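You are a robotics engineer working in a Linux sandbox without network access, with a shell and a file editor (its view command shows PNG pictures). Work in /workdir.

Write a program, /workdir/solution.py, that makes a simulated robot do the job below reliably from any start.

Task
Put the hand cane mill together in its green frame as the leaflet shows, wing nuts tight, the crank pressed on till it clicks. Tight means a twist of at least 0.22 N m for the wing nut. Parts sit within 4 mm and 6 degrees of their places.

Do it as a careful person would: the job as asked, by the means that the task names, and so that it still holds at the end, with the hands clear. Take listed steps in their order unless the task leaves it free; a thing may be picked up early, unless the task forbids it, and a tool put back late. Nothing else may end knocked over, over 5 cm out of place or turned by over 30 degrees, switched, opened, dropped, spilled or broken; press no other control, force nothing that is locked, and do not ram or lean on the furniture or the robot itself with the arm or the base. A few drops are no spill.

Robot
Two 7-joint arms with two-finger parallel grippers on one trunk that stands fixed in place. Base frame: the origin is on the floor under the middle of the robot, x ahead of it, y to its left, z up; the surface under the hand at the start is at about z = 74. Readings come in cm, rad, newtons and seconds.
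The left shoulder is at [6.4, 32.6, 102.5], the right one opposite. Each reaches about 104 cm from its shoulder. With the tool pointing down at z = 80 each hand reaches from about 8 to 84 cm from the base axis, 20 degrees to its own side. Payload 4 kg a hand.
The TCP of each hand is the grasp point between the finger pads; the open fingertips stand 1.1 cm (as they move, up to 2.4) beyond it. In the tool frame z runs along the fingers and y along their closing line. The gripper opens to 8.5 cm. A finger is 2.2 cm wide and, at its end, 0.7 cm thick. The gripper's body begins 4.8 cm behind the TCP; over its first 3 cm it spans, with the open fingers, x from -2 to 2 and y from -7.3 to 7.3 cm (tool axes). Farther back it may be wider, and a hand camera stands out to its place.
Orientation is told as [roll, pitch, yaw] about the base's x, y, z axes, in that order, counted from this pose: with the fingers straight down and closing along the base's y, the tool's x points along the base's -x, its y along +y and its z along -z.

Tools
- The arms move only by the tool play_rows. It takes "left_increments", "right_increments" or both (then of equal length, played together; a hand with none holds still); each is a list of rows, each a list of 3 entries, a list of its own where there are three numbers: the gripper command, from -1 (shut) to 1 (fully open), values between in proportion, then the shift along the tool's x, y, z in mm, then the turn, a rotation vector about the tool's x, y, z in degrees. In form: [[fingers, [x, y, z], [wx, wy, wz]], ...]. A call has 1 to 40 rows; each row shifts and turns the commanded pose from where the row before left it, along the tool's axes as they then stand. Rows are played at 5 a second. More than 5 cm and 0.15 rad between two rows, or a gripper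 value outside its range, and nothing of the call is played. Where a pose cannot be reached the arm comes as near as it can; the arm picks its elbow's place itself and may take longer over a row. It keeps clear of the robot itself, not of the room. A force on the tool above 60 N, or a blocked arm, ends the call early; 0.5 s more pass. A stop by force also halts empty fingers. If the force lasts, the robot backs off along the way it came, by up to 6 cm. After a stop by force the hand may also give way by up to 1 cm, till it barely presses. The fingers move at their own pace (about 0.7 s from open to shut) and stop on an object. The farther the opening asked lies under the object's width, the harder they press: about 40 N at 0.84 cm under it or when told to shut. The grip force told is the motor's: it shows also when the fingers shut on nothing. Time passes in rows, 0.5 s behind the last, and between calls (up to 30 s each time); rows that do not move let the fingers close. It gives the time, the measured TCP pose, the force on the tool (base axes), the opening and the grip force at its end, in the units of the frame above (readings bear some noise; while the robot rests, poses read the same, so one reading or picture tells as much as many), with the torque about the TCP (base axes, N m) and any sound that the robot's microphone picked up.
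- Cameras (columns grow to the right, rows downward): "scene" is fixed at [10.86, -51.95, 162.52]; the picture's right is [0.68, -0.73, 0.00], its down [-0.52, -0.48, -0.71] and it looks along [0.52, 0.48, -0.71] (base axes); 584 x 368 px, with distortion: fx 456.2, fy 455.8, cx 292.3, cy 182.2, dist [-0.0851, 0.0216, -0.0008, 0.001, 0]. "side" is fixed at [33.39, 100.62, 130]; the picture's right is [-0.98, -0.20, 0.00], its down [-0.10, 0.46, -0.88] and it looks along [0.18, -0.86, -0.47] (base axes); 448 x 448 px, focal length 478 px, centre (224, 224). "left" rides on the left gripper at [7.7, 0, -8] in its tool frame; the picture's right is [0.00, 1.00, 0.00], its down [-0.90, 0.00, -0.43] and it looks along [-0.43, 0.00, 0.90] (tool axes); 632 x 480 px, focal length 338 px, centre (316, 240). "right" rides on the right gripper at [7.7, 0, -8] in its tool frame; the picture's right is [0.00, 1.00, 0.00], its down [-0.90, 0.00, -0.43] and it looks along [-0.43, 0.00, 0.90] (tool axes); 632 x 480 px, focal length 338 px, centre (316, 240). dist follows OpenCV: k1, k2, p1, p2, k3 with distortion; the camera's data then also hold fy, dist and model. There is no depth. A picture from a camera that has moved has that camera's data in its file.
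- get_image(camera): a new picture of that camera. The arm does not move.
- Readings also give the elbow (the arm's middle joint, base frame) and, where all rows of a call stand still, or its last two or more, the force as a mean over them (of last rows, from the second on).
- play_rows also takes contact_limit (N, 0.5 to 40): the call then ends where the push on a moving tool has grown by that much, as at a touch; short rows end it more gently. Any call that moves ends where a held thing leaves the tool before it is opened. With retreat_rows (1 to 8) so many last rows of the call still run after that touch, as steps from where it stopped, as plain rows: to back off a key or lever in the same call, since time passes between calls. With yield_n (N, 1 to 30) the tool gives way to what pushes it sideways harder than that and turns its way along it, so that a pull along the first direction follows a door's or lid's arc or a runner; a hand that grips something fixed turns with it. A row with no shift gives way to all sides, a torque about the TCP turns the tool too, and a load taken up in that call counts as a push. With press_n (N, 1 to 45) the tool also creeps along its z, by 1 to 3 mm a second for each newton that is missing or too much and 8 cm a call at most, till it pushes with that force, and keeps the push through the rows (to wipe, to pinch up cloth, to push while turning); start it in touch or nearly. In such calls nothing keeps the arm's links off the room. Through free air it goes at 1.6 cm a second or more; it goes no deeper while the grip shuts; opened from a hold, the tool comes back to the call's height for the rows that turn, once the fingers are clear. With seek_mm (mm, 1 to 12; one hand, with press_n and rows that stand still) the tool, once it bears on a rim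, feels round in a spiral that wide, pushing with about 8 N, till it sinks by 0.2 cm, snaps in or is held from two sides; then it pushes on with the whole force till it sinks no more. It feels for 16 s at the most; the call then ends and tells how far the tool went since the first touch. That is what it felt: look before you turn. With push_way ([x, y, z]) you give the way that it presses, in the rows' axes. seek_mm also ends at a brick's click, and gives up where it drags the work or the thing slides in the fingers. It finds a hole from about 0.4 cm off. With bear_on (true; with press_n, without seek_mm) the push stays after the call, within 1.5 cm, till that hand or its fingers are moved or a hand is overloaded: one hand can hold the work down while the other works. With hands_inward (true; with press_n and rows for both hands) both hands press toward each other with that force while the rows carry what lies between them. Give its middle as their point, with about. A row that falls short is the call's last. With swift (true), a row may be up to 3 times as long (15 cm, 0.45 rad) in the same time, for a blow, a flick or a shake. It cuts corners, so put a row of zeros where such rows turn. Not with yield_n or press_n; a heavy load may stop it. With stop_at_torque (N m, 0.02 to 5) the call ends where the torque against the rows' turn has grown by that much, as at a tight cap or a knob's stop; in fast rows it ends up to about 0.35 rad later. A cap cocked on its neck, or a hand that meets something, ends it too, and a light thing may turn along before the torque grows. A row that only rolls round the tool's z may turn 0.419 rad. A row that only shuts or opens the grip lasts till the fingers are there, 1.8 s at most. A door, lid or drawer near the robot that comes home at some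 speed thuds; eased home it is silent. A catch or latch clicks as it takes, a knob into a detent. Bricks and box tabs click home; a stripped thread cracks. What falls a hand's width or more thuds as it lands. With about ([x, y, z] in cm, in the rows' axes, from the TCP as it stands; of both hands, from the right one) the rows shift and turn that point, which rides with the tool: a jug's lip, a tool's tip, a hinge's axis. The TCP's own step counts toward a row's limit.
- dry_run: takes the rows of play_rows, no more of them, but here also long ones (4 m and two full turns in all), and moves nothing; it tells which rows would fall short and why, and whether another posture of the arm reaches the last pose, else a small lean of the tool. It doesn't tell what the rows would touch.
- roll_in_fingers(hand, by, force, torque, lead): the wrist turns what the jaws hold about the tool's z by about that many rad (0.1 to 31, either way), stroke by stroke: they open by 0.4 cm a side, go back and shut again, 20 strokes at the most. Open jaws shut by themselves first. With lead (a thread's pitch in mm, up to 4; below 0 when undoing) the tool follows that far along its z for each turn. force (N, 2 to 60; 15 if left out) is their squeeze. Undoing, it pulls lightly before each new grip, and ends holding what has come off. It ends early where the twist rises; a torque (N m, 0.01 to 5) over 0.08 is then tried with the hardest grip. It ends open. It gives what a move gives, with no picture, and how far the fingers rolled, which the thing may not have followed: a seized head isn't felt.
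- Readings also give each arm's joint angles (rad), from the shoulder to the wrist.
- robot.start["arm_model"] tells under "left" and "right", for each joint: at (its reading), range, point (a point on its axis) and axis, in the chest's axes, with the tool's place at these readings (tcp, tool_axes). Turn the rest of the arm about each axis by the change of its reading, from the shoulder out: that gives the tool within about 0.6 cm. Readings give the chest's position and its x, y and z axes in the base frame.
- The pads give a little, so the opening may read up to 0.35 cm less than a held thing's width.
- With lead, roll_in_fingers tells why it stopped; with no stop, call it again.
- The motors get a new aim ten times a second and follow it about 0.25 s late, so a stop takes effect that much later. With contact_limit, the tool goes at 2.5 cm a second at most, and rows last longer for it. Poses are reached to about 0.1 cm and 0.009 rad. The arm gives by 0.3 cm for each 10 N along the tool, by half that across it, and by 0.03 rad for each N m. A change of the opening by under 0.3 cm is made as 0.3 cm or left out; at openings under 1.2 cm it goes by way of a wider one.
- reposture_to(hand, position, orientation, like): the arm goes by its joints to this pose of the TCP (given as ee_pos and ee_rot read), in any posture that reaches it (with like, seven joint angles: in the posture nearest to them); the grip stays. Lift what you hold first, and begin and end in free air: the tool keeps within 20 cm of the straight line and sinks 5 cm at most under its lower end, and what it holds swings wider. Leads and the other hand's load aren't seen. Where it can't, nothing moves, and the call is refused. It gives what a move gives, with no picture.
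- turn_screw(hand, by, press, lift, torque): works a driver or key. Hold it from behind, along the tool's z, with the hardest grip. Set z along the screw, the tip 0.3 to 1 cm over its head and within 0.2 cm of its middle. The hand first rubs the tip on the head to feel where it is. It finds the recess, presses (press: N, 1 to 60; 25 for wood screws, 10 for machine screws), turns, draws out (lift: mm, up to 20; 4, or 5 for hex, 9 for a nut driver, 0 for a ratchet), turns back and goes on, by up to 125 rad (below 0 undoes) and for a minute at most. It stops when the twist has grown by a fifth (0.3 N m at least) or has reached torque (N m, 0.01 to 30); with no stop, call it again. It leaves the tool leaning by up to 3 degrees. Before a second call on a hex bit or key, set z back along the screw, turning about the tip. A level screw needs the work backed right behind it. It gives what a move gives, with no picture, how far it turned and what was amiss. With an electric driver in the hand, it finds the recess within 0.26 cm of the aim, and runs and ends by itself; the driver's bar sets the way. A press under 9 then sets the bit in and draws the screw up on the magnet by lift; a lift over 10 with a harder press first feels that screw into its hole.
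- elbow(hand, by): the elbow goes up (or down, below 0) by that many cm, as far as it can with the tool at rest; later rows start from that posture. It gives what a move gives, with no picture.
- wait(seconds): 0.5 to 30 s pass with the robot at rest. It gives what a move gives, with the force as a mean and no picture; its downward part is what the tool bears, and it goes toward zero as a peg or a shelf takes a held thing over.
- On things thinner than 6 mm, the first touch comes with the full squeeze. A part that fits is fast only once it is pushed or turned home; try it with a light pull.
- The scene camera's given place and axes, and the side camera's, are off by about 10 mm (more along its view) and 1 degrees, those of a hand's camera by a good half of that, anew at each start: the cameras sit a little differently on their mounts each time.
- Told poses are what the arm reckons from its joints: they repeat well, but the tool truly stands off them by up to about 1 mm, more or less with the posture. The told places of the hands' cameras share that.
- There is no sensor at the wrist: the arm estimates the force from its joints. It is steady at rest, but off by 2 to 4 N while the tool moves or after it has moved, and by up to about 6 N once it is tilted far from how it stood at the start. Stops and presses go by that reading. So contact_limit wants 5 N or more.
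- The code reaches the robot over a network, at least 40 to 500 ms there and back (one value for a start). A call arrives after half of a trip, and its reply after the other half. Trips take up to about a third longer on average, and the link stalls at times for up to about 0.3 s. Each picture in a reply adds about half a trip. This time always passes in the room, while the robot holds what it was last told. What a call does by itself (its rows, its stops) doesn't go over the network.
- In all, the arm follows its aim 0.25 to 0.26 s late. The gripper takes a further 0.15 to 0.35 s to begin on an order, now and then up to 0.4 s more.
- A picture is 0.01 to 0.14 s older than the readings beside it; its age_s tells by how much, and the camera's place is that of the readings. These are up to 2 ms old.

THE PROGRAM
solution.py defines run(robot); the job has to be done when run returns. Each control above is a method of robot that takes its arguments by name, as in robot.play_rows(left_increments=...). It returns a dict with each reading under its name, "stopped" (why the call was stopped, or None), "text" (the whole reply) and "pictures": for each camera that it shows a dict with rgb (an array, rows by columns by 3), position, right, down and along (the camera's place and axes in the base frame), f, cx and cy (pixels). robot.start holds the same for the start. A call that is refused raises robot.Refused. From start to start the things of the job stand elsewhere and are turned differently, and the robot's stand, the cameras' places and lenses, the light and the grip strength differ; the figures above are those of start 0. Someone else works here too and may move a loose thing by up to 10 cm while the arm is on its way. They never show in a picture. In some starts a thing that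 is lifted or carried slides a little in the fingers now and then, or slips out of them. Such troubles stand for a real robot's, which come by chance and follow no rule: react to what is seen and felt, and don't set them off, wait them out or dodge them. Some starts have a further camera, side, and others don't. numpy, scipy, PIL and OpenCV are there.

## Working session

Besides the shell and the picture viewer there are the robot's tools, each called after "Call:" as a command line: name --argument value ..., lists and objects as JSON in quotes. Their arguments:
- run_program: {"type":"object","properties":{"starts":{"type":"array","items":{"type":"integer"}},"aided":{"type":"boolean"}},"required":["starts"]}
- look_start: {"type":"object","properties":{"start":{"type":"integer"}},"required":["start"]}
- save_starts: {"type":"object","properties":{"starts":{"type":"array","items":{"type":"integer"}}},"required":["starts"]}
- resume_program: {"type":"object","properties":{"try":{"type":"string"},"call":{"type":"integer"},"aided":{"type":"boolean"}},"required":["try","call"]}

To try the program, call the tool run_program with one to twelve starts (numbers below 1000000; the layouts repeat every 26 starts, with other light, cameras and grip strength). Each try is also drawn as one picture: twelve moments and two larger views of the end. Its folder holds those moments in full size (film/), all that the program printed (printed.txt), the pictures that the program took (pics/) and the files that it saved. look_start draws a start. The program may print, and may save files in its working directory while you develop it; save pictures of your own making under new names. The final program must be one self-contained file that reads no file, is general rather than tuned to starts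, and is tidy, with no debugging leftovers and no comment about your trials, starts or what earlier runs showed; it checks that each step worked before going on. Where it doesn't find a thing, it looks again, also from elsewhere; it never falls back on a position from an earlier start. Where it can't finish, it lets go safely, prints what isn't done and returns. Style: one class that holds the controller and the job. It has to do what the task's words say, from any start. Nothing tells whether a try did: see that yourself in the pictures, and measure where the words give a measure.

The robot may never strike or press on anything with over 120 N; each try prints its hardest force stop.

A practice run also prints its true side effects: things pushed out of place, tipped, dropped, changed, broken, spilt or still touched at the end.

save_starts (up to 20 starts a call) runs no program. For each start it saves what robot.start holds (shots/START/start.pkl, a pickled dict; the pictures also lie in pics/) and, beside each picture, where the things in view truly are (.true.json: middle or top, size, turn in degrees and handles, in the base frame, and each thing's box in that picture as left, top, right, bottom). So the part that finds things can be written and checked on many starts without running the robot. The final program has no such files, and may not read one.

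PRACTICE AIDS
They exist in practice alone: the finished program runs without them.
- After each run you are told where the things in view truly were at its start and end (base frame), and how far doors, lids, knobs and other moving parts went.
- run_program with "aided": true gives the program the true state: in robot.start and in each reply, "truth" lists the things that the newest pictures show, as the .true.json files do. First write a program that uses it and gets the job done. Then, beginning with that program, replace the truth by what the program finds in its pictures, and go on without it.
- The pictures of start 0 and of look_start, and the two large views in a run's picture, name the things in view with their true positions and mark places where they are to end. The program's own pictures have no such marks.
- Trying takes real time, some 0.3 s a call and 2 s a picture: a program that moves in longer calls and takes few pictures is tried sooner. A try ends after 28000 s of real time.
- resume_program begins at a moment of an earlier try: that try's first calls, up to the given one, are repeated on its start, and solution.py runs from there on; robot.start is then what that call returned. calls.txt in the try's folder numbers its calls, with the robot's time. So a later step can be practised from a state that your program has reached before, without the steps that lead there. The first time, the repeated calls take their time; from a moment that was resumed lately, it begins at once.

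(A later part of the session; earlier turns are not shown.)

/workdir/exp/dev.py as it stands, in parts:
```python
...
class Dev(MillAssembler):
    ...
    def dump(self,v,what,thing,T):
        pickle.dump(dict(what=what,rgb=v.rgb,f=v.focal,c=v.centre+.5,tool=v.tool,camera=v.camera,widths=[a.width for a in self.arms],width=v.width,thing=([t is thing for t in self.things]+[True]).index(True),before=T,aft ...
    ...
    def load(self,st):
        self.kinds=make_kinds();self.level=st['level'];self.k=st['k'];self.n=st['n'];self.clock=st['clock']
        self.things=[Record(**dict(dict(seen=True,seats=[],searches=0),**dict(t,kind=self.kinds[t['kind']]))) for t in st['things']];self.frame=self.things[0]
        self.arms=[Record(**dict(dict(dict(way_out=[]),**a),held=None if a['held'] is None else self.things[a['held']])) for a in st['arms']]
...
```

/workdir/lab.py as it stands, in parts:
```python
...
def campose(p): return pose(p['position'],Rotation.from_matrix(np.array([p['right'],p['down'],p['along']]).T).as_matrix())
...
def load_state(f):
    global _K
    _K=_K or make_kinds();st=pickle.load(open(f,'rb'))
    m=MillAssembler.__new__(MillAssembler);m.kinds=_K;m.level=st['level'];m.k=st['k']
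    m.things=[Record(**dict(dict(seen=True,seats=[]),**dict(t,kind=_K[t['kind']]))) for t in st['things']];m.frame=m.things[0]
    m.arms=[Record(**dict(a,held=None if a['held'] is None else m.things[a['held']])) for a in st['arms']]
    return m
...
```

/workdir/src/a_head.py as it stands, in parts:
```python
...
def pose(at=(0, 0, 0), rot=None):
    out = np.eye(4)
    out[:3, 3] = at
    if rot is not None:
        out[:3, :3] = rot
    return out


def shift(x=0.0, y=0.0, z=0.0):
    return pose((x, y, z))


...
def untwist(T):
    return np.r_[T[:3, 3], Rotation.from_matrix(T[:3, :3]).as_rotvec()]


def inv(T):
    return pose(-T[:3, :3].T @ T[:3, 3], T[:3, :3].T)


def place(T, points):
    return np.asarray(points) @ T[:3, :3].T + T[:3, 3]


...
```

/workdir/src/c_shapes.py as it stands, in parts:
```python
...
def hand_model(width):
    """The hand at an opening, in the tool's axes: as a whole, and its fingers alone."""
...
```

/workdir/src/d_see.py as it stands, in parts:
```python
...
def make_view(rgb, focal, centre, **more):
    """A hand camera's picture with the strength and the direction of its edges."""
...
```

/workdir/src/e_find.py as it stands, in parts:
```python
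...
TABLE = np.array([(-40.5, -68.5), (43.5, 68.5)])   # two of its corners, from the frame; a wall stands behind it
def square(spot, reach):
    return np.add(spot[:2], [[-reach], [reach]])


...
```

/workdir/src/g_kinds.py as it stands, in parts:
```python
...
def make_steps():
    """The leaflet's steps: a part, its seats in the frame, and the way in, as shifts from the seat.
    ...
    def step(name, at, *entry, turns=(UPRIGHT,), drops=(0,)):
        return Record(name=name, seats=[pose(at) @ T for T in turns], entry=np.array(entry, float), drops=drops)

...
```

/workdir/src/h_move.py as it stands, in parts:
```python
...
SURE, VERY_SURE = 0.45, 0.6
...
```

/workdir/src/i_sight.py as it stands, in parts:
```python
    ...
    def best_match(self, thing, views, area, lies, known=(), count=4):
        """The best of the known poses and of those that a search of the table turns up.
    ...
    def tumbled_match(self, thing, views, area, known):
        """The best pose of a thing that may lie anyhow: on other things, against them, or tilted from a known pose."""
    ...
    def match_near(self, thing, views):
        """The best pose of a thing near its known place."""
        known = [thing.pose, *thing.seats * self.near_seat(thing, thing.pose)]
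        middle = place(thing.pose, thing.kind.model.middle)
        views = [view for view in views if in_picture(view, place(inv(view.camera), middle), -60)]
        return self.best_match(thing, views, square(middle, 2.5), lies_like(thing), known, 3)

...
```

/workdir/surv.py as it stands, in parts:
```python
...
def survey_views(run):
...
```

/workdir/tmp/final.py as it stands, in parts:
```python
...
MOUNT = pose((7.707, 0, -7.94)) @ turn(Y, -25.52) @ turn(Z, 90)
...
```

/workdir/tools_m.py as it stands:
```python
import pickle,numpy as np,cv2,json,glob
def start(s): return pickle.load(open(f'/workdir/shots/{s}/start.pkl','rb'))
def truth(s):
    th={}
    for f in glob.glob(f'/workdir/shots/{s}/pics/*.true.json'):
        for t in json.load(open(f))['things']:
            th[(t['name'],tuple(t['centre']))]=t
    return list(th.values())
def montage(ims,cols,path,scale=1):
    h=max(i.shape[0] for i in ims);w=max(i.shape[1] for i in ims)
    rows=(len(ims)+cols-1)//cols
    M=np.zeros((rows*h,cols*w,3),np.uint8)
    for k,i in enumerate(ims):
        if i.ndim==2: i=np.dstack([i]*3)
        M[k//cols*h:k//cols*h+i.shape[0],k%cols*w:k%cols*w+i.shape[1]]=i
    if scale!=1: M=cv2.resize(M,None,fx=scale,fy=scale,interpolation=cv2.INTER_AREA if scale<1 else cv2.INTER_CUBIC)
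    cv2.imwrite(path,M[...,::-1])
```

View /workdir/tmp/m1.png

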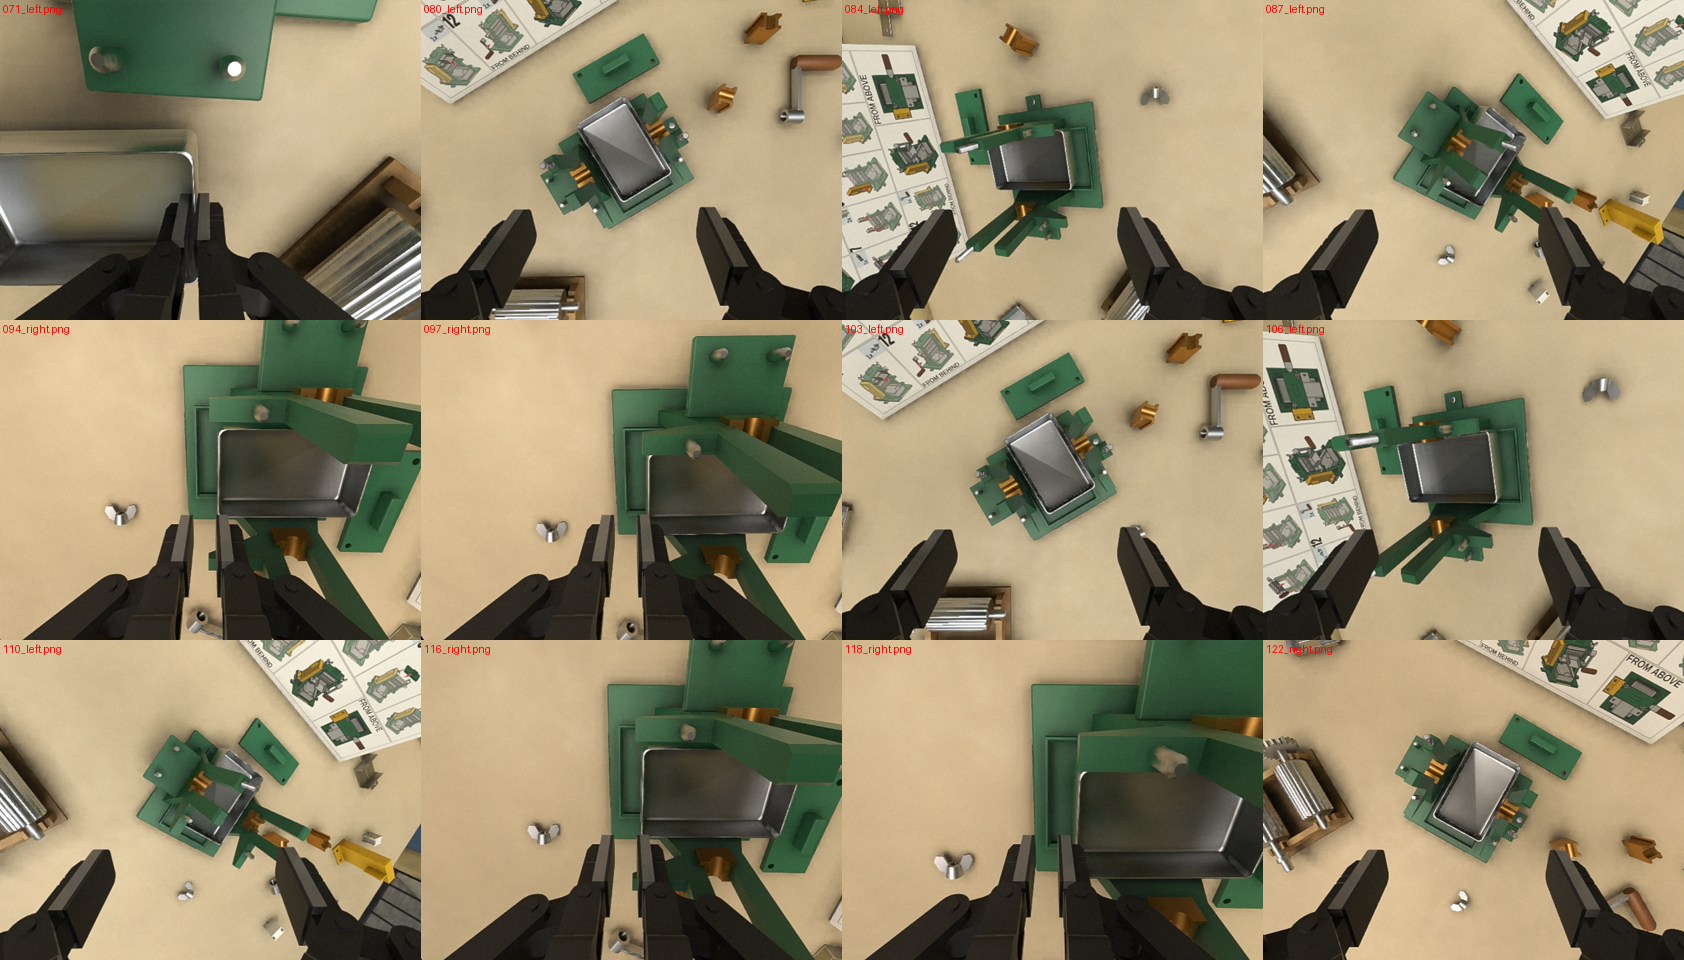

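View /workdir/tmp/m2.png

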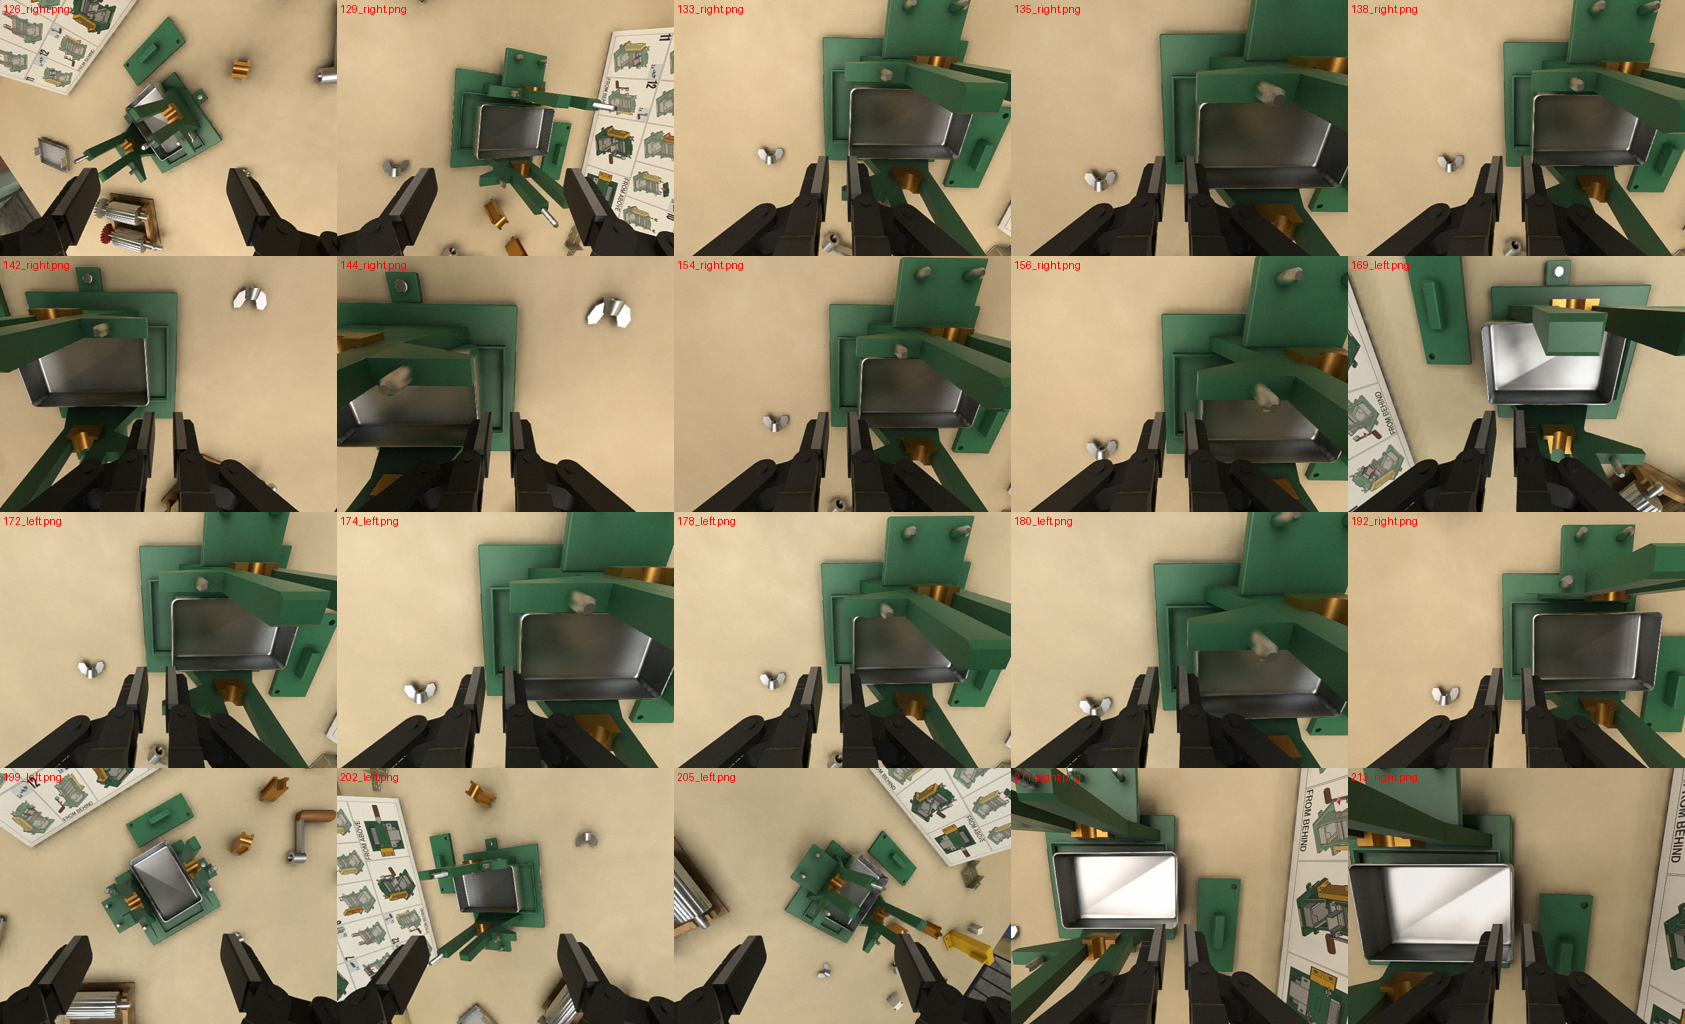

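```bash
cd /workdir && cat surv.py; sed -n 1,115p src/d_see.py; sed -n 1,110p src/e_find.py
```

```text
from lab import *
import json,re
from tools_m import start,truth
def survey_views(run):
    s=int(re.search(r'start(\d+)',run).group(1));st=start(s%26)
    m=MillAssembler(Record(start=st,Refused=ValueError))
    fs=sorted(glob.glob(run+'/pics/*.json'),key=lambda f:int(f.split('/')[-1].split('_')[0]));fs=[f for f in fs if '/000_' not in f and 'true' not in f][:14]
    m.frame=Record(kind=m.kinds['frame'],pose=shift(x=100),fitted=True,seats=[]);views=[];places=[]
    for arm,own in zip(m.arms,(fs[:7],fs[7:])):
        vs=[]
        for f in own:
            p=json.load(open(f));assert arm.name in f
            T=campose(p)@inv(MOUNT)
            vs.append(make_view(cv2.imread(f[:-4]+'png')[...,::-1].copy(),p['f'],(p['cx'],p['cy']),tool=T,camera=T@MOUNT,fingers=hand_model(8.5).fingers))
        if not places:
            m.frame.pose=m.best_match(m.frame,vs[2:4],square((65,0),22),m.frame.kind.lies).pose;m.things=[m.frame]
        m.calibrate(arm,vs);views+=vs;places.append(m.frame.pose)
    m.frame.pose=between(*places,.5);m.level=m.frame.pose[2,3]
    return m,views,truth(s%26)


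# ---------------------------------------------------------------- pictures

MODEL_ERROR, EDGE_RUN = 0.03, 2.5   # how far a model's edge may be off, and how much of it counts as one measurement


def make_view(rgb, focal, centre, **more):
    """A hand camera's picture with the strength and the direction of its edges."""
    level = cv2.GaussianBlur(np.log(rgb.astype(np.float32) + 40), (0, 0), 0.7)
    dx, dy = (cv2.Scharr(level, -1, *order, scale=1 / 32) for order in ((1, 0), (0, 1)))
    field = np.dstack([(dx * dx - dy * dy).mean(2), (2 * dx * dy).mean(2)])
    strength = np.linalg.norm(field, axis=2) ** 0.5
    return Record(rgb=rgb, focal=focal, centre=np.array(centre) - 0.5, size=np.array(rgb.shape[1::-1]),
                  edges=field / (strength[..., None] + 1e-6),
                  floor=max(2.0 * float(np.percentile(strength, 35)), 0.005), **more)


def pixels_of(view, points):
    """Where points in the camera's axes show."""
    return points[..., :2] / np.maximum(points[..., 2:], 0.5) * view.focal + view.centre


def in_picture(view, points, border=3):
    pixels = pixels_of(view, points)
    return ((pixels > border) & (pixels < view.size - 1 - border)).all(-1) & (points[..., 2] > 1)


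def edge_peaks(view, pixels, normals, reach, count=4):
    """Offsets and weights of the strongest edges that cross each normal within reach."""
    if not len(pixels):
        return np.zeros((2, 0, count))
    offsets = np.arange(-reach - 1, reach + 1.01, 0.5)
    grid = (pixels[:, None] + offsets[:, None] * normals[:, None]).astype(np.float32)
    along = np.c_[-normals[:, 1], normals[:, 0]].astype(np.float32)[:, None]
    field = sum(cv2.remap(view.edges, grid + k * along, None, cv2.INTER_CUBIC) for k in (-1, 0, 1)) / 3
    double = np.c_[normals[:, 0] ** 2 - normals[:, 1] ** 2, 2 * normals[:, 0] * normals[:, 1]]
    profile = np.einsum("nsk,nk->ns", field, double)
    before, here, after = profile[:, :-2], profile[:, 1:-1], profile[:, 2:]
    aligned = here > 0.75 * np.linalg.norm(field, axis=2)[:, 1:-1]
    height = np.where((here > before) & (here >= after) & (here > view.floor) & aligned, here, 0)
    exact = offsets[1:-1] + 0.25 * (after - before) / np.maximum(2 * here - before - after, 1e-6)
    nearby = cv2.dilate(height, np.ones((1, 11)))
    weight = height / (height + 2.5 * view.floor) * (height / (nearby + 1e-6))
    best = np.argsort(-weight, axis=1)[:, :count]
    return np.take_along_axis(exact, best, 1).clip(-99, 99), np.take_along_axis(weight, best, 1)


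def sight_of(view, model, T, blockers, reach):
    """The edges of a model at the pose T in the camera, paired with edges of the picture near them."""
    seen = visible(model, inv(T)[:3, 3])
    points = place(T, model.points[seen])
    keep = in_picture(view, points)
    for other, S, grow in blockers:
        back = inv(S)
        keep[keep] = ~hides(other, place(back, points[keep]), back[:3, 3], grow)
    seen, points = seen[keep], points[keep]
    start = pixels_of(view, points)
    steps = pixels_of(view, points + model.steps[seen] @ T[:3, :3].T) - start
    normals = unit(np.c_[-steps[:, 1], steps[:, 0]])
    offsets, weights = edge_peaks(view, start, normals, reach)
    return Record(view=view, seen=seen, points=model.points[seen], start=start, normals=normals, offsets=offsets,
                  weights=weights, length=np.linalg.norm(steps, axis=1))


def misses(sight, points, spread):
    """Each point's distance from its edge, and how much it counts."""
    gaps = ((pixels_of(sight.view, points) - sight.start) * sight.normals).sum(1)[:, None] - sight.offsets
    likely = sight.weights * np.exp(-0.5 * (gaps / spread) ** 2)
    total = likely.sum(1)
    return (likely * gaps).sum(1) / (total + 1e-9), total / (total + 0.25)


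def gain(match, other):
    """How much better one fit is borne out than another, judged by the edges that both have in sight."""
    common = np.minimum(match.lengths[1], other.lengths[1])
    shares = [fit.lengths[0] / np.maximum(fit.lengths[1], 1e-6) for fit in (match, other)]
    return common @ (shares[0] - shares[1]) / (common.sum() + 60)


def fit_edges(scene, sigmas, radii=(10, 5, 3), start=None):
    """Finds the unknowns that lay the models' edges onto those of the pictures.

    scene(x) lists (view, model, its pose in the camera, blockers); sigmas tell how far from zero each
    unknown may be, and radii within how many pixels each round looks for edges. Returns the unknowns, and for
    each entry and edge point its matched and its visible length.
    """
    sigmas = np.asarray(sigmas, float)
    x = np.zeros(len(sigmas)) if start is None else np.array(start, float)
    for reach in radii:
        entries = scene(x)
        sights = [sight_of(*entry, reach) for entry in entries]
        poses = np.array([entry[2] for entry in entries])
        rates = np.array([[entry[2] for entry in scene(x + 1e-5 * e)] for e in np.eye(len(x))])
        rates, origin = (rates - poses)[:, :, :3] / 1e-5, x
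        for spread in np.geomspace(0.6 * reach, 0.22 * reach, 6):
            normal, pull = np.diag(sigmas ** -2), x / sigmas ** 2
            for k, sight in enumerate(sights):
                extended = np.c_[sight.points, np.ones(len(sight.points))]
                points = extended @ (poses[k, :3] + np.tensordot(x - origin, rates[:, k], 1)).T
                miss, trust = misses(sight, points, spread)
                scale = sight.view.focal / points[:, 2]
                flat = sight.normals * scale[:, None]
                slopes = np.c_[flat, -(flat * points[:, :2]).sum(1) / points[:, 2]]
                jacobian = (slopes[:, :, None] * extended[:, None]).reshape(-1, 12) @ rates[:, k].reshape(-1, 12).T
                variance = 0.25 * max(spread, 0.7) ** 2 + (MODEL_ERROR * scale) ** 2
                weighted = jacobian.T * (trust * sight.length / (EDGE_RUN * scale * variance))
                normal, pull = normal + weighted @ jacobian, pull + weighted @ miss
            x = x - 1.3 * np.linalg.solve(normal, pull)
    lengths = []
    for sight, (_, model, T, _) in zip(sights, scene(x)):
        trust = np.minimum(1.3 * misses(sight, place(T, sight.points), 0.9)[1], 1)
        lengths.append(np.zeros((2, len(model.points))))
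        lengths[-1][:, sight.seen] = trust * sight.length, sight.length
    return x, np.hstack(lengths)


# ---------------------------------------------------------------- searching the table

BINS, SAMPLES = 8, 56
TABLE = np.array([(-40.5, -68.5), (43.5, 68.5)])   # two of its corners, from the frame; a wall stands behind it


def square(spot, reach):
    return np.add(spot[:2], [[-reach], [reach]])


def silhouette(view, model, T):
    """Which pixels a model at the pose T in the camera covers."""
    mask = np.zeros(view.size[::-1], np.uint8)
    for solid in model.solids:
        points = place(T, solid)
        if points[:, 2].max() > 1:
            cv2.fillConvexPoly(mask, cv2.convexHull(pixels_of(view, points).round().astype(np.int32)), 1)
    return mask


def grown(image, radius):
    return cv2.dilate(image, cv2.getStructuringElement(cv2.MORPH_ELLIPSE, (2 * radius + 1, 2 * radius + 1)))


def responses(view, covered, radius):
    """For each direction and pixel, how surely an edge lies near (in percent); nothing where the picture is covered."""
    strength = np.linalg.norm(view.edges, axis=2)
    maps = np.zeros((BINS, view.size[1] + 2, view.size[0] + 2), np.int8)
    for k, angle in enumerate(np.arange(BINS) * 2 * np.pi / BINS):
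        along = view.edges @ np.float32([np.cos(angle), np.sin(angle)])
        sure = (along - view.floor).clip(0) / (np.abs(along) + 2 * view.floor) * (along > 0.8 * strength) * ~covered
        near = cv2.GaussianBlur(grown(sure, radius - 1), (0, 0), 0.5 * radius)
        maps[k, 1:-1, 1:-1] = np.rint(100 * near - 60 * cv2.blur(near, (8 * radius, 8 * radius)) - 12) * ~covered
    return maps


def sphere(count):
    """Directions spread evenly all round."""
    z, angle = 1 - (2 * np.arange(count) + 1) / count, np.arange(count) * np.pi * (3 - 5 ** 0.5)
    return np.c_[np.sqrt(1 - z * z) * np.cos(angle), np.sqrt(1 - z * z) * np.sin(angle), z]


def outlines(model, ways):
    """Edge points and their directions, as a model shows them when it is seen from each of the ways."""
    sides = sphere(500)
    nearest = (ways @ sides.T).argmax(1)
    for k in set(nearest) - set(model.outlines):
        seen = visible(model, model.middle + 35 * sides[k])
        run = np.cumsum(np.linalg.norm(np.cross(model.steps[seen], sides[k]), axis=1))
        picks = seen[np.searchsorted(run, (np.arange(SAMPLES) + 0.5) / SAMPLES * run[-1])]
        model.outlines[k] = np.float32([model.points[picks], model.steps[picks]])
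    return np.array([model.outlines[k] for k in nearest])


def match_outlines(view, maps, model, spots, poses):
    """How well the outlines match at each spot (they lie close together) and each pose, counted from the spot."""
    back = inv(view.camera).astype(np.float32)
    middle = spots.mean(0)
    ways = np.einsum("kji,kj->ki", poses[:, :3, :3], view.camera[:3, 3] - middle - poses[:, :3, 3]) - model.middle
    turned = back[:3, :3] @ poses[:, :3].astype(np.float32)
    points, steps = np.moveaxis(outlines(model, ways) @ turned[:, None, :, :3].swapaxes(2, 3), 1, 0)
    points = points + turned[:, None, :, 3]
    here = points + place(back, middle)
    du, dv = np.moveaxis(pixels_of(view, here + steps) - pixels_of(view, here), -1, 0)
    bins = np.round(np.arctan2(-du, dv) * BINS / np.pi).astype(np.int32) % BINS
    x, y, z = (points[..., k] + place(back, spots.astype(np.float32))[:, k, None, None] for k in range(3))
    scale = np.float32(view.focal) / z.clip(0.5)
    u, v = ((w * scale + np.float32(centre + 1.5)).clip(0, size + 1).astype(np.int32)
            for w, centre, size in zip((x, y), view.centre, view.size))
    return maps.ravel().take((bins * maps.shape[1] + v) * maps.shape[2] + u).mean(2)


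def search_step(model):
    return float(np.clip(model.radius / 7, 0.4, 1.2))


def search(views, covers, model, lies, area, level):
    """Poses of a model in any of the lies, between two corners of the table; the likeliest come first."""
    step, middle = search_step(model), np.r_[area.mean(0), level]
    maps, busy = [], []
    for view, covered in zip(views, covers):
        scale = view.focal / max(min(np.linalg.norm(view.camera[:3, 3] - middle), 38), 15)
        maps.append(responses(view, covered, max(round(0.55 * step * scale), 2)))
        busy.append(grown(np.uint8(maps[-1].max(0)[1:-1, 1:-1] > 20), round(0.5 * model.radius * scale)) > 0)
    found = []
    for lie in lies:
        yaws = np.linspace(0, lie.period, int(np.radians(lie.period) * model.radius / step) + 1, endpoint=False)
        poses = np.array([turn(Z, yaw) @ lie.pose for yaw in yaws])
        for x, y in itertools.product(*(np.arange(a, b, 8 * step) for a, b in area.T)):
            spots = box(x + step * np.arange(8), y + step * np.arange(8), (level,))
            votes, seeing = np.zeros(len(spots)), []
            for k, view in enumerate(views):
                points = place(inv(view.camera), spots + place(lie.pose, model.middle)[2] * Z)
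                u, v = pixels_of(view, points).astype(int).clip(0, view.size - 1).T
                seen = in_picture(view, points) & ~covers[k][v, u]
                votes += seen * np.where(busy[k][v, u], 1, -2)
                seeing += [k] * int(seen.any())
            spots = spots[votes > 0]
            if len(spots):
                scores = sum(match_outlines(views[k], maps[k], model, spots, poses) for k in seeing)
                for _ in range(3):
                    i, j = np.unravel_index(scores.argmax(), scores.shape)
                    found.append((scores[i, j] / len(seeing) ** 0.6, moved(poses[j], spots[i])))
                    alike = np.abs((yaws - yaws[j] + lie.period / 2) % lie.period - lie.period / 2) < 25
                    scores[np.ix_(np.linalg.norm(spots - spots[i], axis=1) < 4.5 * step, alike)] = -900
    return [T for _, T in sorted(found, key=lambda entry: -entry[0])]
```

```bash
cd /workdir && cat src/a_head.py src/b_model.py src/f_arm.py
```

```text
"""Puts the hand cane mill together, in the order of its leaflet.

Every part has a model made of convex solids. The hand cameras are calibrated on the frame, parts are
found by fitting the edges of their models to the pictures, and the same models keep the hands clear.
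Lengths are in cm, poses are 4 x 4 matrices.
"""
import contextlib
import functools
import itertools
from types import SimpleNamespace as Record

import cv2
import numpy as np
from scipy.spatial import ConvexHull
from scipy.spatial.transform import Rotation

X, Y, Z = np.eye(3)


# ---------------------------------------------------------------- poses

def pose(at=(0, 0, 0), rot=None):
    out = np.eye(4)
    out[:3, 3] = at
    if rot is not None:
        out[:3, :3] = rot
    return out


def shift(x=0.0, y=0.0, z=0.0):
    return pose((x, y, z))


def turn(axis, degrees):
    return pose(rot=Rotation.from_rotvec(np.radians(degrees) * np.asarray(axis, float)).as_matrix())


def twist(v):
    """The pose for a shift and a rotation vector."""
    return pose(v[:3], Rotation.from_rotvec(v[3:6]).as_matrix())


def untwist(T):
    return np.r_[T[:3, 3], Rotation.from_matrix(T[:3, :3]).as_rotvec()]


def inv(T):
    return pose(-T[:3, :3].T @ T[:3, 3], T[:3, :3].T)


def place(T, points):
    return np.asarray(points) @ T[:3, :3].T + T[:3, 3]


def moved(T, by):
    """T shifted along the base's axes."""
    return pose(by) @ T


def apart(A, B):
    """Distance and angle (degrees) between two poses."""
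    v = untwist(inv(A) @ B)
    return np.linalg.norm(v[:3]), np.degrees(np.linalg.norm(v[3:]))


def unlike(A, B):
    """One measure for how far two poses differ; 20 degrees count as a centimetre."""
    return np.dot(apart(A, B), (1, 0.05))


def between(A, B, share):
    v = untwist(inv(A) @ B)
    return A @ twist(v * share)


def azimuth(v):
    return np.degrees(np.arctan2(v[1], v[0]))


def level_change(A, B, point):
    """The shift of a point and the turn about the vertical that lead from the pose A to B."""
    R = B[:3, :3] @ A[:3, :3].T
    return pose(place(B, point)) @ turn(Z, azimuth((R[0, 0] + R[1, 1], R[1, 0] - R[0, 1]))) @ pose(-place(A, point))


def unit(v):
    return v / np.maximum(np.linalg.norm(v, axis=-1, keepdims=True), 1e-9)


# ---------------------------------------------------------------- solids and their edges

def box(xs, ys, zs):
    return np.array(list(itertools.product(xs, ys, zs)), float)


def prism(axis, ends, outline):
    """A convex outline, given in the other two axes, drawn out along an axis (0, 1 or 2)."""
    return np.vstack([np.insert(np.array(outline, float), axis, end, axis=1) for end in ends])


def circle(axis, level, at, radius, sides=24):
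    angles = (np.arange(sides) + 0.5) * 2 * np.pi / sides
    return prism(axis, [level], np.array(at) + radius * np.c_[np.cos(angles), np.sin(angles)])


def rod(axis, at, *stations, sides=24):
    """A round solid from its (level, radius) stations."""
    return np.vstack([circle(axis, level, at, radius, sides) for level, radius in stations])


def both(axis, *solids):
    """The solids and their mirror images."""
    return [solid * np.where(np.arange(3) == axis, sign, 1) for solid in solids for sign in (1, -1)]


def make_model(solids, outlines=(), step=0.25):
    """A union of convex solids, with points along its edges and along outlines drawn on it."""
    planes, edges = [], []
    for solid in solids:
        hull = ConvexHull(solid)
        faces = hull.equations
        planes.append(faces[np.unique(faces.round(4) + 0.0, axis=0, return_index=True)[1]])
        for face, k in np.argwhere(hull.neighbors > np.arange(len(faces))[:, None]):
            normals = faces[[face, hull.neighbors[face, k]], :3]
            if normals[0] @ normals[1] < 0.9999:
                edges.append(np.r_[solid[np.delete(hull.simplices[face], k)], normals])
    for outline in outlines:
        edges += [np.r_[[a, b], np.zeros((2, 3))] for a, b in zip(outline, np.roll(outline, 1, axis=0))]
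    corners, edges = np.vstack(solids), np.array(edges)
    model = Record(solids=solids, corners=corners, low=corners.min(0), high=corners.max(0), outlines={},
                   planes=np.vstack(planes).astype(np.float32), starts=np.cumsum([0] + [len(p) for p in planes[:-1]]))
    model.middle = (model.low + model.high) / 2
    model.radius = np.linalg.norm(corners - model.middle, axis=1).max()

    spans = edges[:, 1] - edges[:, 0]
    counts = np.ceil(np.linalg.norm(spans, axis=1) / step).astype(int)
    edge = np.repeat(np.arange(len(edges)), counts)
    steps, sides = (spans / counts[:, None])[edge], edges[edge, 2:]
    points = edges[edge, 0] + steps * np.concatenate([np.arange(n) + 0.5 for n in counts])[:, None]
    across = np.cross(unit(steps), sides[:, 0])
    filled = np.mean([distance(model, points + 0.02 * (np.cos(a) * sides[:, 0] + np.sin(a) * across)) < 1e-4
                      for a in (np.arange(24) + 0.5) * np.pi / 12], axis=0)
    smooth = (sides[:, 0] * sides[:, 1]).sum(1) > 0.85
    keep = ~sides.any((1, 2)) | np.where(smooth, filled < 0.6, (filled < 0.41) | (np.abs(filled - 0.77) < 0.12))
    model.points, model.steps, model.sides, model.smooth = points[keep], steps[keep], sides[keep], smooth[keep]
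    probes = np.r_[corners, points[filled < 0.7]]
    model.probes = probes[np.unique(np.round(probes / 0.3), axis=0, return_index=True)[1]]
    return model


def distance(model, points):
    """How far the points lie outside the model, at least; below zero inside."""
    heights = model.planes[:, :3] @ points.astype(np.float32).T + model.planes[:, 3:]
    ends = np.r_[model.starts[1:], len(heights)]
    return np.min([heights[a:b].max(0) for a, b in zip(model.starts, ends)], axis=0)


def gap(a, A, b, B, enough=2.0):
    """The room between two models at the poses A and B, up to what is enough."""
    between_them = inv(B) @ A
    if np.linalg.norm(place(between_them, a.middle) - b.middle) > a.radius + b.radius + enough:
        return enough
    for one, other, T in ((a, b, between_them), (b, a, inv(between_them))):
        points = place(T, one.probes)
        points = points[((points > other.low - enough) & (points < other.high + enough)).all(1)]
        if len(points):
            enough = min(enough, float(distance(other, points).min()))
    return enough


def hides(model, points, eye, grow=-0.02):
    """Which points the model hides from the eye."""
    hidden = np.zeros(len(points), bool)
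    near = np.linalg.norm(np.cross(unit(points - eye), model.middle - eye), axis=1) < model.radius + max(grow, 0)
    if near.any():
        at_point = points[near].astype(np.float32) @ model.planes[:, :3].T + (model.planes[:, 3] - np.float32(grow))
        drop = at_point - (model.planes[:, :3] @ eye + model.planes[:, 3] - grow).astype(np.float32)
        crossing = at_point / np.where(np.abs(drop) < 1e-6, np.float32(1e-6), drop)
        enter = np.maximum.reduceat(np.where(drop > -1e-6, crossing, 0), model.starts, axis=1)
        leave = np.minimum.reduceat(np.where(drop > -1e-6, 1, crossing), model.starts, axis=1)
        hidden[near] = (np.maximum(enter, 0) < np.minimum(leave, 1)).any(1)
    return hidden


def visible(model, eye):
    """The edge points in sight of the eye, which is given in the model's axes."""
    facing = np.einsum("nij,nj->ni", model.sides, eye - model.points)
    seen = np.flatnonzero(np.where(model.smooth, facing[:, 0] * facing[:, 1] < 0, facing.max(1) >= 0))
    return seen[~hides(model, model.points[seen], eye)]


# ---------------------------------------------------------------- the arms

DOWN = turn(Y, 180)
MOUNT = pose((7.707, 0, -7.94)) @ turn(Y, -25.52) @ turn(Z, 90)
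SWIVELS = np.radians(np.arange(-30, 76, 15))


def make_arm(name, joints, chest):
    """An arm's measures, taken from its model with all joints turned back to zero."""
    T, points, axes = chest, [], []
    for at, point, axis in zip(joints["at"], joints["point"], unit(np.array(joints["axis"]))):
        points.append(place(T, point))
        axes.append(T[:3, :3] @ axis)
        T = T @ pose(point) @ turn(axis, -np.degrees(at)) @ inv(pose(point))
    tool = T @ pose(joints["tcp"], Rotation.from_matrix(np.transpose(joints["tool_axes"])).as_matrix())
    upper, fore, hand = np.diff([points[1][2], points[3][2], points[5][2], tool[2, 3]])
    return Record(name=name, side=np.sign(axes[0][2]), shoulder=np.r_[points[0][:2], points[1][2]], upper=upper,
                  fore=fore, hand=hand, upright=tool[:3, :3], limits=np.array(joints["range"]).T,
                  mount=MOUNT, opening=FULL_OPEN, held=None, grip=None, parked=False, way_out=[])


def bend(axes, way):
    """Turns axes about their z and then their y till z points along the way: both angles and the new axes."""
    x, y, z = np.moveaxis(np.einsum("...ji,...j->...i", axes, way), -1, 0)
    spin, lean = np.arctan2(y, x), np.arccos(z.clip(-1, 1))
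    across = np.einsum("...ij,...j->...i", axes, np.stack([-np.sin(spin), np.cos(spin), 0 * x], -1))
    return spin, lean, np.stack([np.cross(across, way), across, way], -1)


def postures(arm, poses):
    """For each pose the joint angles at several places of the elbow and wrist, and how awkward each is."""
    poses = np.asarray(poses)[:, None]
    reach = poses[..., :3, 3] - arm.hand * poses[..., :3, 2] - arm.shoulder
    span, way = np.linalg.norm(reach, axis=-1, keepdims=True), unit(reach)
    along = ((arm.upper ** 2 - arm.fore ** 2 + span ** 2) / (2 * span)).clip(-arm.upper, arm.upper)
    up = unit(Z - way * way[..., 2:])
    outward = np.cos(SWIVELS)[:, None] * up + arm.side * np.sin(SWIVELS)[:, None] * np.cross(way, up)
    elbow = along * way + np.sqrt(arm.upper ** 2 - along ** 2) * outward
    q1, q2, axes = bend(np.eye(3), unit(elbow))
    q3, q4, axes = bend(axes, unit(reach - elbow))
    backward = np.abs(q1) + np.abs(q3) > np.pi
    q1, q2, q3 = q1 + np.pi * backward, np.where(backward, -q2, q2), q3 + np.pi * backward
    q5, q6, axes = bend(axes, poses[..., :3, 2] + 0 * elbow)
    rolled = np.swapaxes(axes, -1, -2) @ poses[..., :3, :3] @ arm.upright.T
    q7 = np.arctan2(rolled[..., 1, 0], rolled[..., 0, 0])
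    angles = np.concatenate([np.stack([q1, q2, -q3, q4, -q5, q6, -q7], -1),
                             np.stack([q1, q2, -q3, q4, np.pi - q5, -q6, np.pi - q7], -1)], 1)
    angles = (angles * np.resize((arm.side, 1), 7) + np.pi) % (2 * np.pi) - np.pi
    margin = np.minimum(angles - arm.limits[0], arm.limits[1] - angles).min(-1)
    stretch = span[..., 0] - arm.upper - arm.fore
    cramped = (16 - reach[..., 0]).clip(0) + 1.5 * (arm.side * reach[..., 1] - 52).clip(0)
    cost = (4 * (0.3 - margin).clip(0) + 3 * (0.45 - np.abs(angles[..., 5])).clip(0) + 0.05 * (stretch + 6).clip(0) ** 2
            + 0.5 * np.abs(np.tile(SWIVELS, 2) - 0.45) + 0.3 * np.abs(angles[..., 4]) + 0.1 * cramped
            + 1.5 * (angles[..., 5] < 0) + 0.5 * (np.abs(angles[..., 6]) - 2).clip(0))
    return angles, np.where((margin < 0.05) | (stretch > -0.3), np.inf, cost)


def posture_for(arm, T):
    """The most comfortable joint angles at a pose."""
    angles, cost = postures(arm, [T])
    return angles[0, cost.argmin()]


def reaches(arm, poses):
    return np.isfinite(postures(arm, poses)[1].min(1))


def leaning(lean, toward, roll):
    """A tool that leans from the vertical toward an azimuth; at roll 0 its camera is on that side."""
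    return turn(Z, toward) @ turn(Y, 180 - lean) @ turn(Z, 180 + roll)


def looking(tool, target, distance):
    """The tool, shifted so that its camera looks at the target from a distance."""
    camera = tool @ MOUNT
    return moved(tool, target - camera[:3, 3] - distance * camera[:3, 2])


def drawn_in(arm, T):
    """T, leant away from the shoulder and then brought toward it, as far as it takes to be within easy reach."""
    outward = unit((T[:3, 3] - arm.shoulder) * (1, 1, 0))
    for lean, back in [(lean, 0) for lean in range(0, 30, 3)] + [(30, back) for back in range(40)]:
        near = pose(T[:3, 3] - back * outward, (turn(np.cross(outward, Z), lean * (T[2, 2] < -0.6)) @ T)[:3, :3])
        if np.linalg.norm(place(near, -arm.hand * Z) - arm.shoulder) < arm.upper + arm.fore - 1.5:
            break
    return near


def backed(arm, T, back):
    """The tool drawn back along its fingers, as straight as the arm's reach allows."""
    return drawn_in(arm, T @ shift(z=-back))


def sweep(A, B, winding=0, pace=None):
    """Poses from A to B, with so many further whole turns about the tool's z.

    They lie a pace apart; with no pace they are set for a brisk move that starts and ends softly.
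    """
    axis = np.cross(A[:3, 2], B[:3, 2])
    swing = np.degrees(np.arctan2(np.linalg.norm(axis), A[:3, 2] @ B[:3, 2]))
    left = inv(turn(unit(axis), swing) @ A) @ B
    roll = np.degrees(np.arctan2(left[1, 0], left[0, 0])) + 360 * winding
    length = apart(A, B)[0]
    count = int(max(length / pace if pace else max(length / 3, length ** 0.5), np.hypot(swing, roll) / 5.4)) + 1
    shares = np.arange(1, count + 1) / count
    return [pose(A[:3, 3] + share * (B - A)[:3, 3], (turn(unit(axis), share * swing) @ A @ turn(Z, share * roll))[:3, :3])
            for share in (shares if pace else shares ** 2 * (3 - 2 * shares))]


def through(poses, pace=None):
    return [T for A, B in zip(poses, poses[1:]) for T in sweep(A, B, 0, pace)]


def rows_for(start, poses, opening):
    steps = [untwist(inv(A) @ B) for A, B in zip([start] + poses, poses)]
    return [[2 * opening / FULL_OPEN - 1, (10 * step[:3]).tolist(), np.degrees(step[3:]).tolist()] for step in steps]


def unwinds(arm, poses):
    """Whether the last joint would have to pass its end on the way through the poses."""
    return bool((np.abs(np.diff(postures(arm, poses)[0][:, len(SWIVELS) // 2, 6])) > np.pi).any())
```

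```bash
cd /workdir && cat > tmp/r139.py <<'E'
from surv import *
run='runs/042_start139'
m,views,tr=survey_views(run)
for kind in list(m.kinds.values())[1:]:
    for _ in range(kind.count):
        thing = Record(kind=kind, pose=shift(x=100), fitted=False, source=None, seats=[], searches=0)
        lies = kind.lies[:2 if kind.name == "wing nut" else 1]
        match = m.best_match(thing, views, m.frame.pose[:2, 3] + TABLE, lies, count=8)
        thing.pose, thing.seen = match.pose, match.support > SURE
        m.things.append(thing)
st=dict(k=0,level=m.level,clock=0,n=0,things=[dict(vars(t),kind=t.kind.name) for t in m.things],arms=[dict(vars(a),held=None) for a in m.arms])
pickle.dump(st,open('tmp/s139.pkl','wb'))
print(m.frame.pose[:3,3],[(t.kind.name,t.pose[:2,3].round(1)) for t in m.things])
E
export OMP_NUM_THREADS=1; time python -c "exec(open('tmp/r139.py').read())"
```

```text
[63.954  0.085 74.047] [('frame', array([64. ,  0.1])), ('leaflet', array([85.6, -1.2])), ('long roller', array([44.2, 26.9])), ('short roller', array([51.3, 22.8])), ('roller rest', array([47.7, 24.9])), ('juice pan', array([69.3, 18.3])), ('pulp strainer', array([76.3, 39. ])), ('gear guard', array([ 71.3, -41.5])), ('top bridge', array([76.4, -6.1])), ('feed chute', array([ 90. , -31.6])), ('crank', array([ 56.1, -25. ])), ('tall block', array([ 69.5, -28. ])), ('tall block', array([ 63.5, -17.3])), ('short block', array([ 79.1, -47.4])), ('short block', array([ 46.9, -33.2])), ('wing nut', array([46.9, -8.5])), ('wing nut', array([ 58.1, -50.7]))]
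real	1m23.338s
user	1m18.076s
sys	0m2.643s
```

```bash
cd /workdir && cat > tmp/r139b.py <<'E'
from lab import *
import json
run='runs/042_start139'
m=load_state('tmp/s139.pkl')
pan=[t for t in m.things if t.kind.name=='juice pan'][0];step=make_steps()[0]
pan.seats=[m.frame.pose@s@tw for s in step.seats for tw in pan.kind.twins];pan.source=pan.pose
def V(n,w=8.5):
    f=glob.glob(run+'/pics/%03d_*.json'%n)[0];p=json.load(open(f));T=campose(p)@inv(MOUNT);arm=m.arms['right' in f]
    return make_view(cv2.imread(f[:-4]+'png')[...,::-1].copy(),p['f'],(p['cx'],p['cy']),tool=T,camera=T@arm.mount,fingers=hand_model(w).fingers)
def rel(T):
    T=max((T@t for t in pan.kind.twins),key=lambda T:T[0,0]);v=untwist(inv(pan.seats[0])@T);return np.r_[v[:3],np.degrees(v[3:])].round(2)
E
cat > tmp/r139c.py <<'E'
exec(open('tmp/r139b.py').read())
for ns in ((80,84,87),(103,106,110),(122,126,129),(199,202,205)):
    views=[V(n) for n in ns];spot=place(pan.seats[0],pan.kind.model.middle)
    pan.pose=shift(64,0,m.level)
    match=m.best_match(pan,views,square(spot,26),pan.kind.lies,[pan.pose]+pan.seats,6)
    print(ns,'best %.2f'%match.support,rel(match.pose))
    t=time.time();tm=m.tumbled_match(pan,views,square(spot,15),[match.pose]);print('  tumbled %.2f'%tm.support,rel(tm.pose),time.time()-t)
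    if ns[0]==80: first=match.pose;good=tm.pose
for n in (94,97,116,118,133,135,138,142,144,154,156,169,172,174,178,180,192,211,213):
    v=V(n,1.3)
    pan.pose=first;a=m.match_near(pan,[v]);pan.pose=good;b=m.match_near(pan,[v])
    print(n,'%.2f'%a.support,rel(a.pose),' | %.2f'%b.support,rel(b.pose))
E
export OMP_NUM_THREADS=1; time python -c "exec(open('tmp/r139c.py').read())"
```

```text
(80, 84, 87) best 0.74 [ 1.4  -0.4  -1.74 -0.05  0.05  0.13]
  tumbled 0.83 [ 1.7  -0.69  0.83 -1.11  0.44  0.68] 36.58028244972229
(103, 106, 110) best 0.75 [ 1.42 -0.41 -1.78 -0.01  0.03  0.42]
  tumbled 0.80 [   1.78   -0.75    3.59 -178.95   -1.64   -1.62] 34.54491305351257
(122, 126, 129) best 0.74 [ 1.34 -0.37 -1.84 -0.03 -0.01  0.96]
  tumbled 0.82 [  1.68  -0.56   3.74 178.6    1.87   2.22] 35.43557381629944
(199, 202, 205) best 0.77 [ 1.67 -0.48 -1.74  0.02  0.28  0.63]
  tumbled 0.82 [ 1.94 -0.76  0.87 -1.42  0.68  0.14] 37.7183792591095
94 0.79 [ 1.71 -0.79 -2.63 -0.03  0.11  0.67]  | 0.85 [ 1.61 -0.61  0.81 -0.78 -0.    0.62]
97 0.79 [ 1.78 -0.16 -1.69 -0.05  0.    0.81]  | 0.77 [ 1.56 -0.36  1.01 -1.05  0.31  0.86]
116 0.75 [ 1.76 -0.82 -2.68 -0.04  0.11  0.43]  | 0.79 [ 1.58 -0.57  0.84 -0.72  0.15  0.84]
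118 0.72 [ 1.65 -0.71 -2.41 -0.05  0.07  0.94]  | 0.80 [ 1.58 -0.52  0.83 -1.08  0.09  0.78]
133 0.76 [ 1.8  -0.76 -2.57 -0.04  0.1   0.16]  | 0.80 [ 1.65 -0.64  0.8  -0.7   0.04  0.62]
135 0.74 [ 1.84 -0.75 -2.49 -0.05  0.14 -1.01]  | 0.77 [ 1.55 -0.47  0.94 -1.19  0.21  0.95]
138 0.80 [ 1.95 -1.08 -2.89 -0.04  0.16  0.77]  | 0.79 [ 1.59 -0.6   0.81 -0.79  0.14  1.11]
142 0.76 [ 2.09 -0.32 -2.96 -0.07  0.14  1.48]  | 0.76 [ 1.55 -0.71  0.92 -1.18  0.37  0.87]
144 0.68 [ 1.9  -0.53 -2.48 -0.07  0.17  0.79]  | 0.73 [ 1.63 -0.64  0.82 -1.05  0.38  0.78]
154 0.76 [ 2.25 -1.05 -2.78 -0.01  0.19  0.76]  | 0.80 [ 1.86 -0.61  0.83 -0.88  0.1   0.91]
156 0.65 [ 1.74 -0.58 -2.08 -0.02  0.04  0.53]  | 0.76 [ 1.86 -0.57  0.92 -1.14  0.31  1.63]
169 0.71 [ 1.81 -0.85 -2.33 -0.14  0.09  1.33]  | 0.81 [ 1.94 -0.88  0.97 -1.32  0.39  1.25]
172 0.77 [ 1.96 -0.67 -2.29 -0.08  0.13  0.38]  | 0.85 [ 1.92 -0.75  0.86 -0.69  0.01  0.89]
174 0.77 [ 2.   -0.96 -2.32 -0.03  0.15  0.78]  | 0.78 [ 1.94 -0.72  0.89 -1.04  0.03  0.98]
178 0.79 [ 2.07 -0.47 -1.77 -0.04  0.07  0.46]  | 0.76 [ 2.06 -0.64  0.97 -0.99  0.37  0.77]
180 0.67 [ 1.96 -0.79 -2.23 -0.03  0.12 -0.66]  | 0.76 [ 1.93 -0.71  0.88 -1.16  0.27  0.9 ]
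192 0.85 [ 2.18 -0.79 -2.88 -0.03  0.22  0.91]  | 0.77 [ 1.98 -0.74  0.75 -1.17  0.42  0.51]
211 0.79 [ 1.85 -0.6  -2.11 -0.06  0.02  0.84]  | 0.82 [ 1.9  -0.7   0.77 -0.32  0.51  1.02]
213 0.79 [ 1.89 -0.81 -2.54 -0.01  0.07  0.94]  | 0.79 [ 1.89 -0.82  0.72 -1.16  0.09  1.55]
real	2m52.176s
user	2m47.106s
sys	0m0.206s
```

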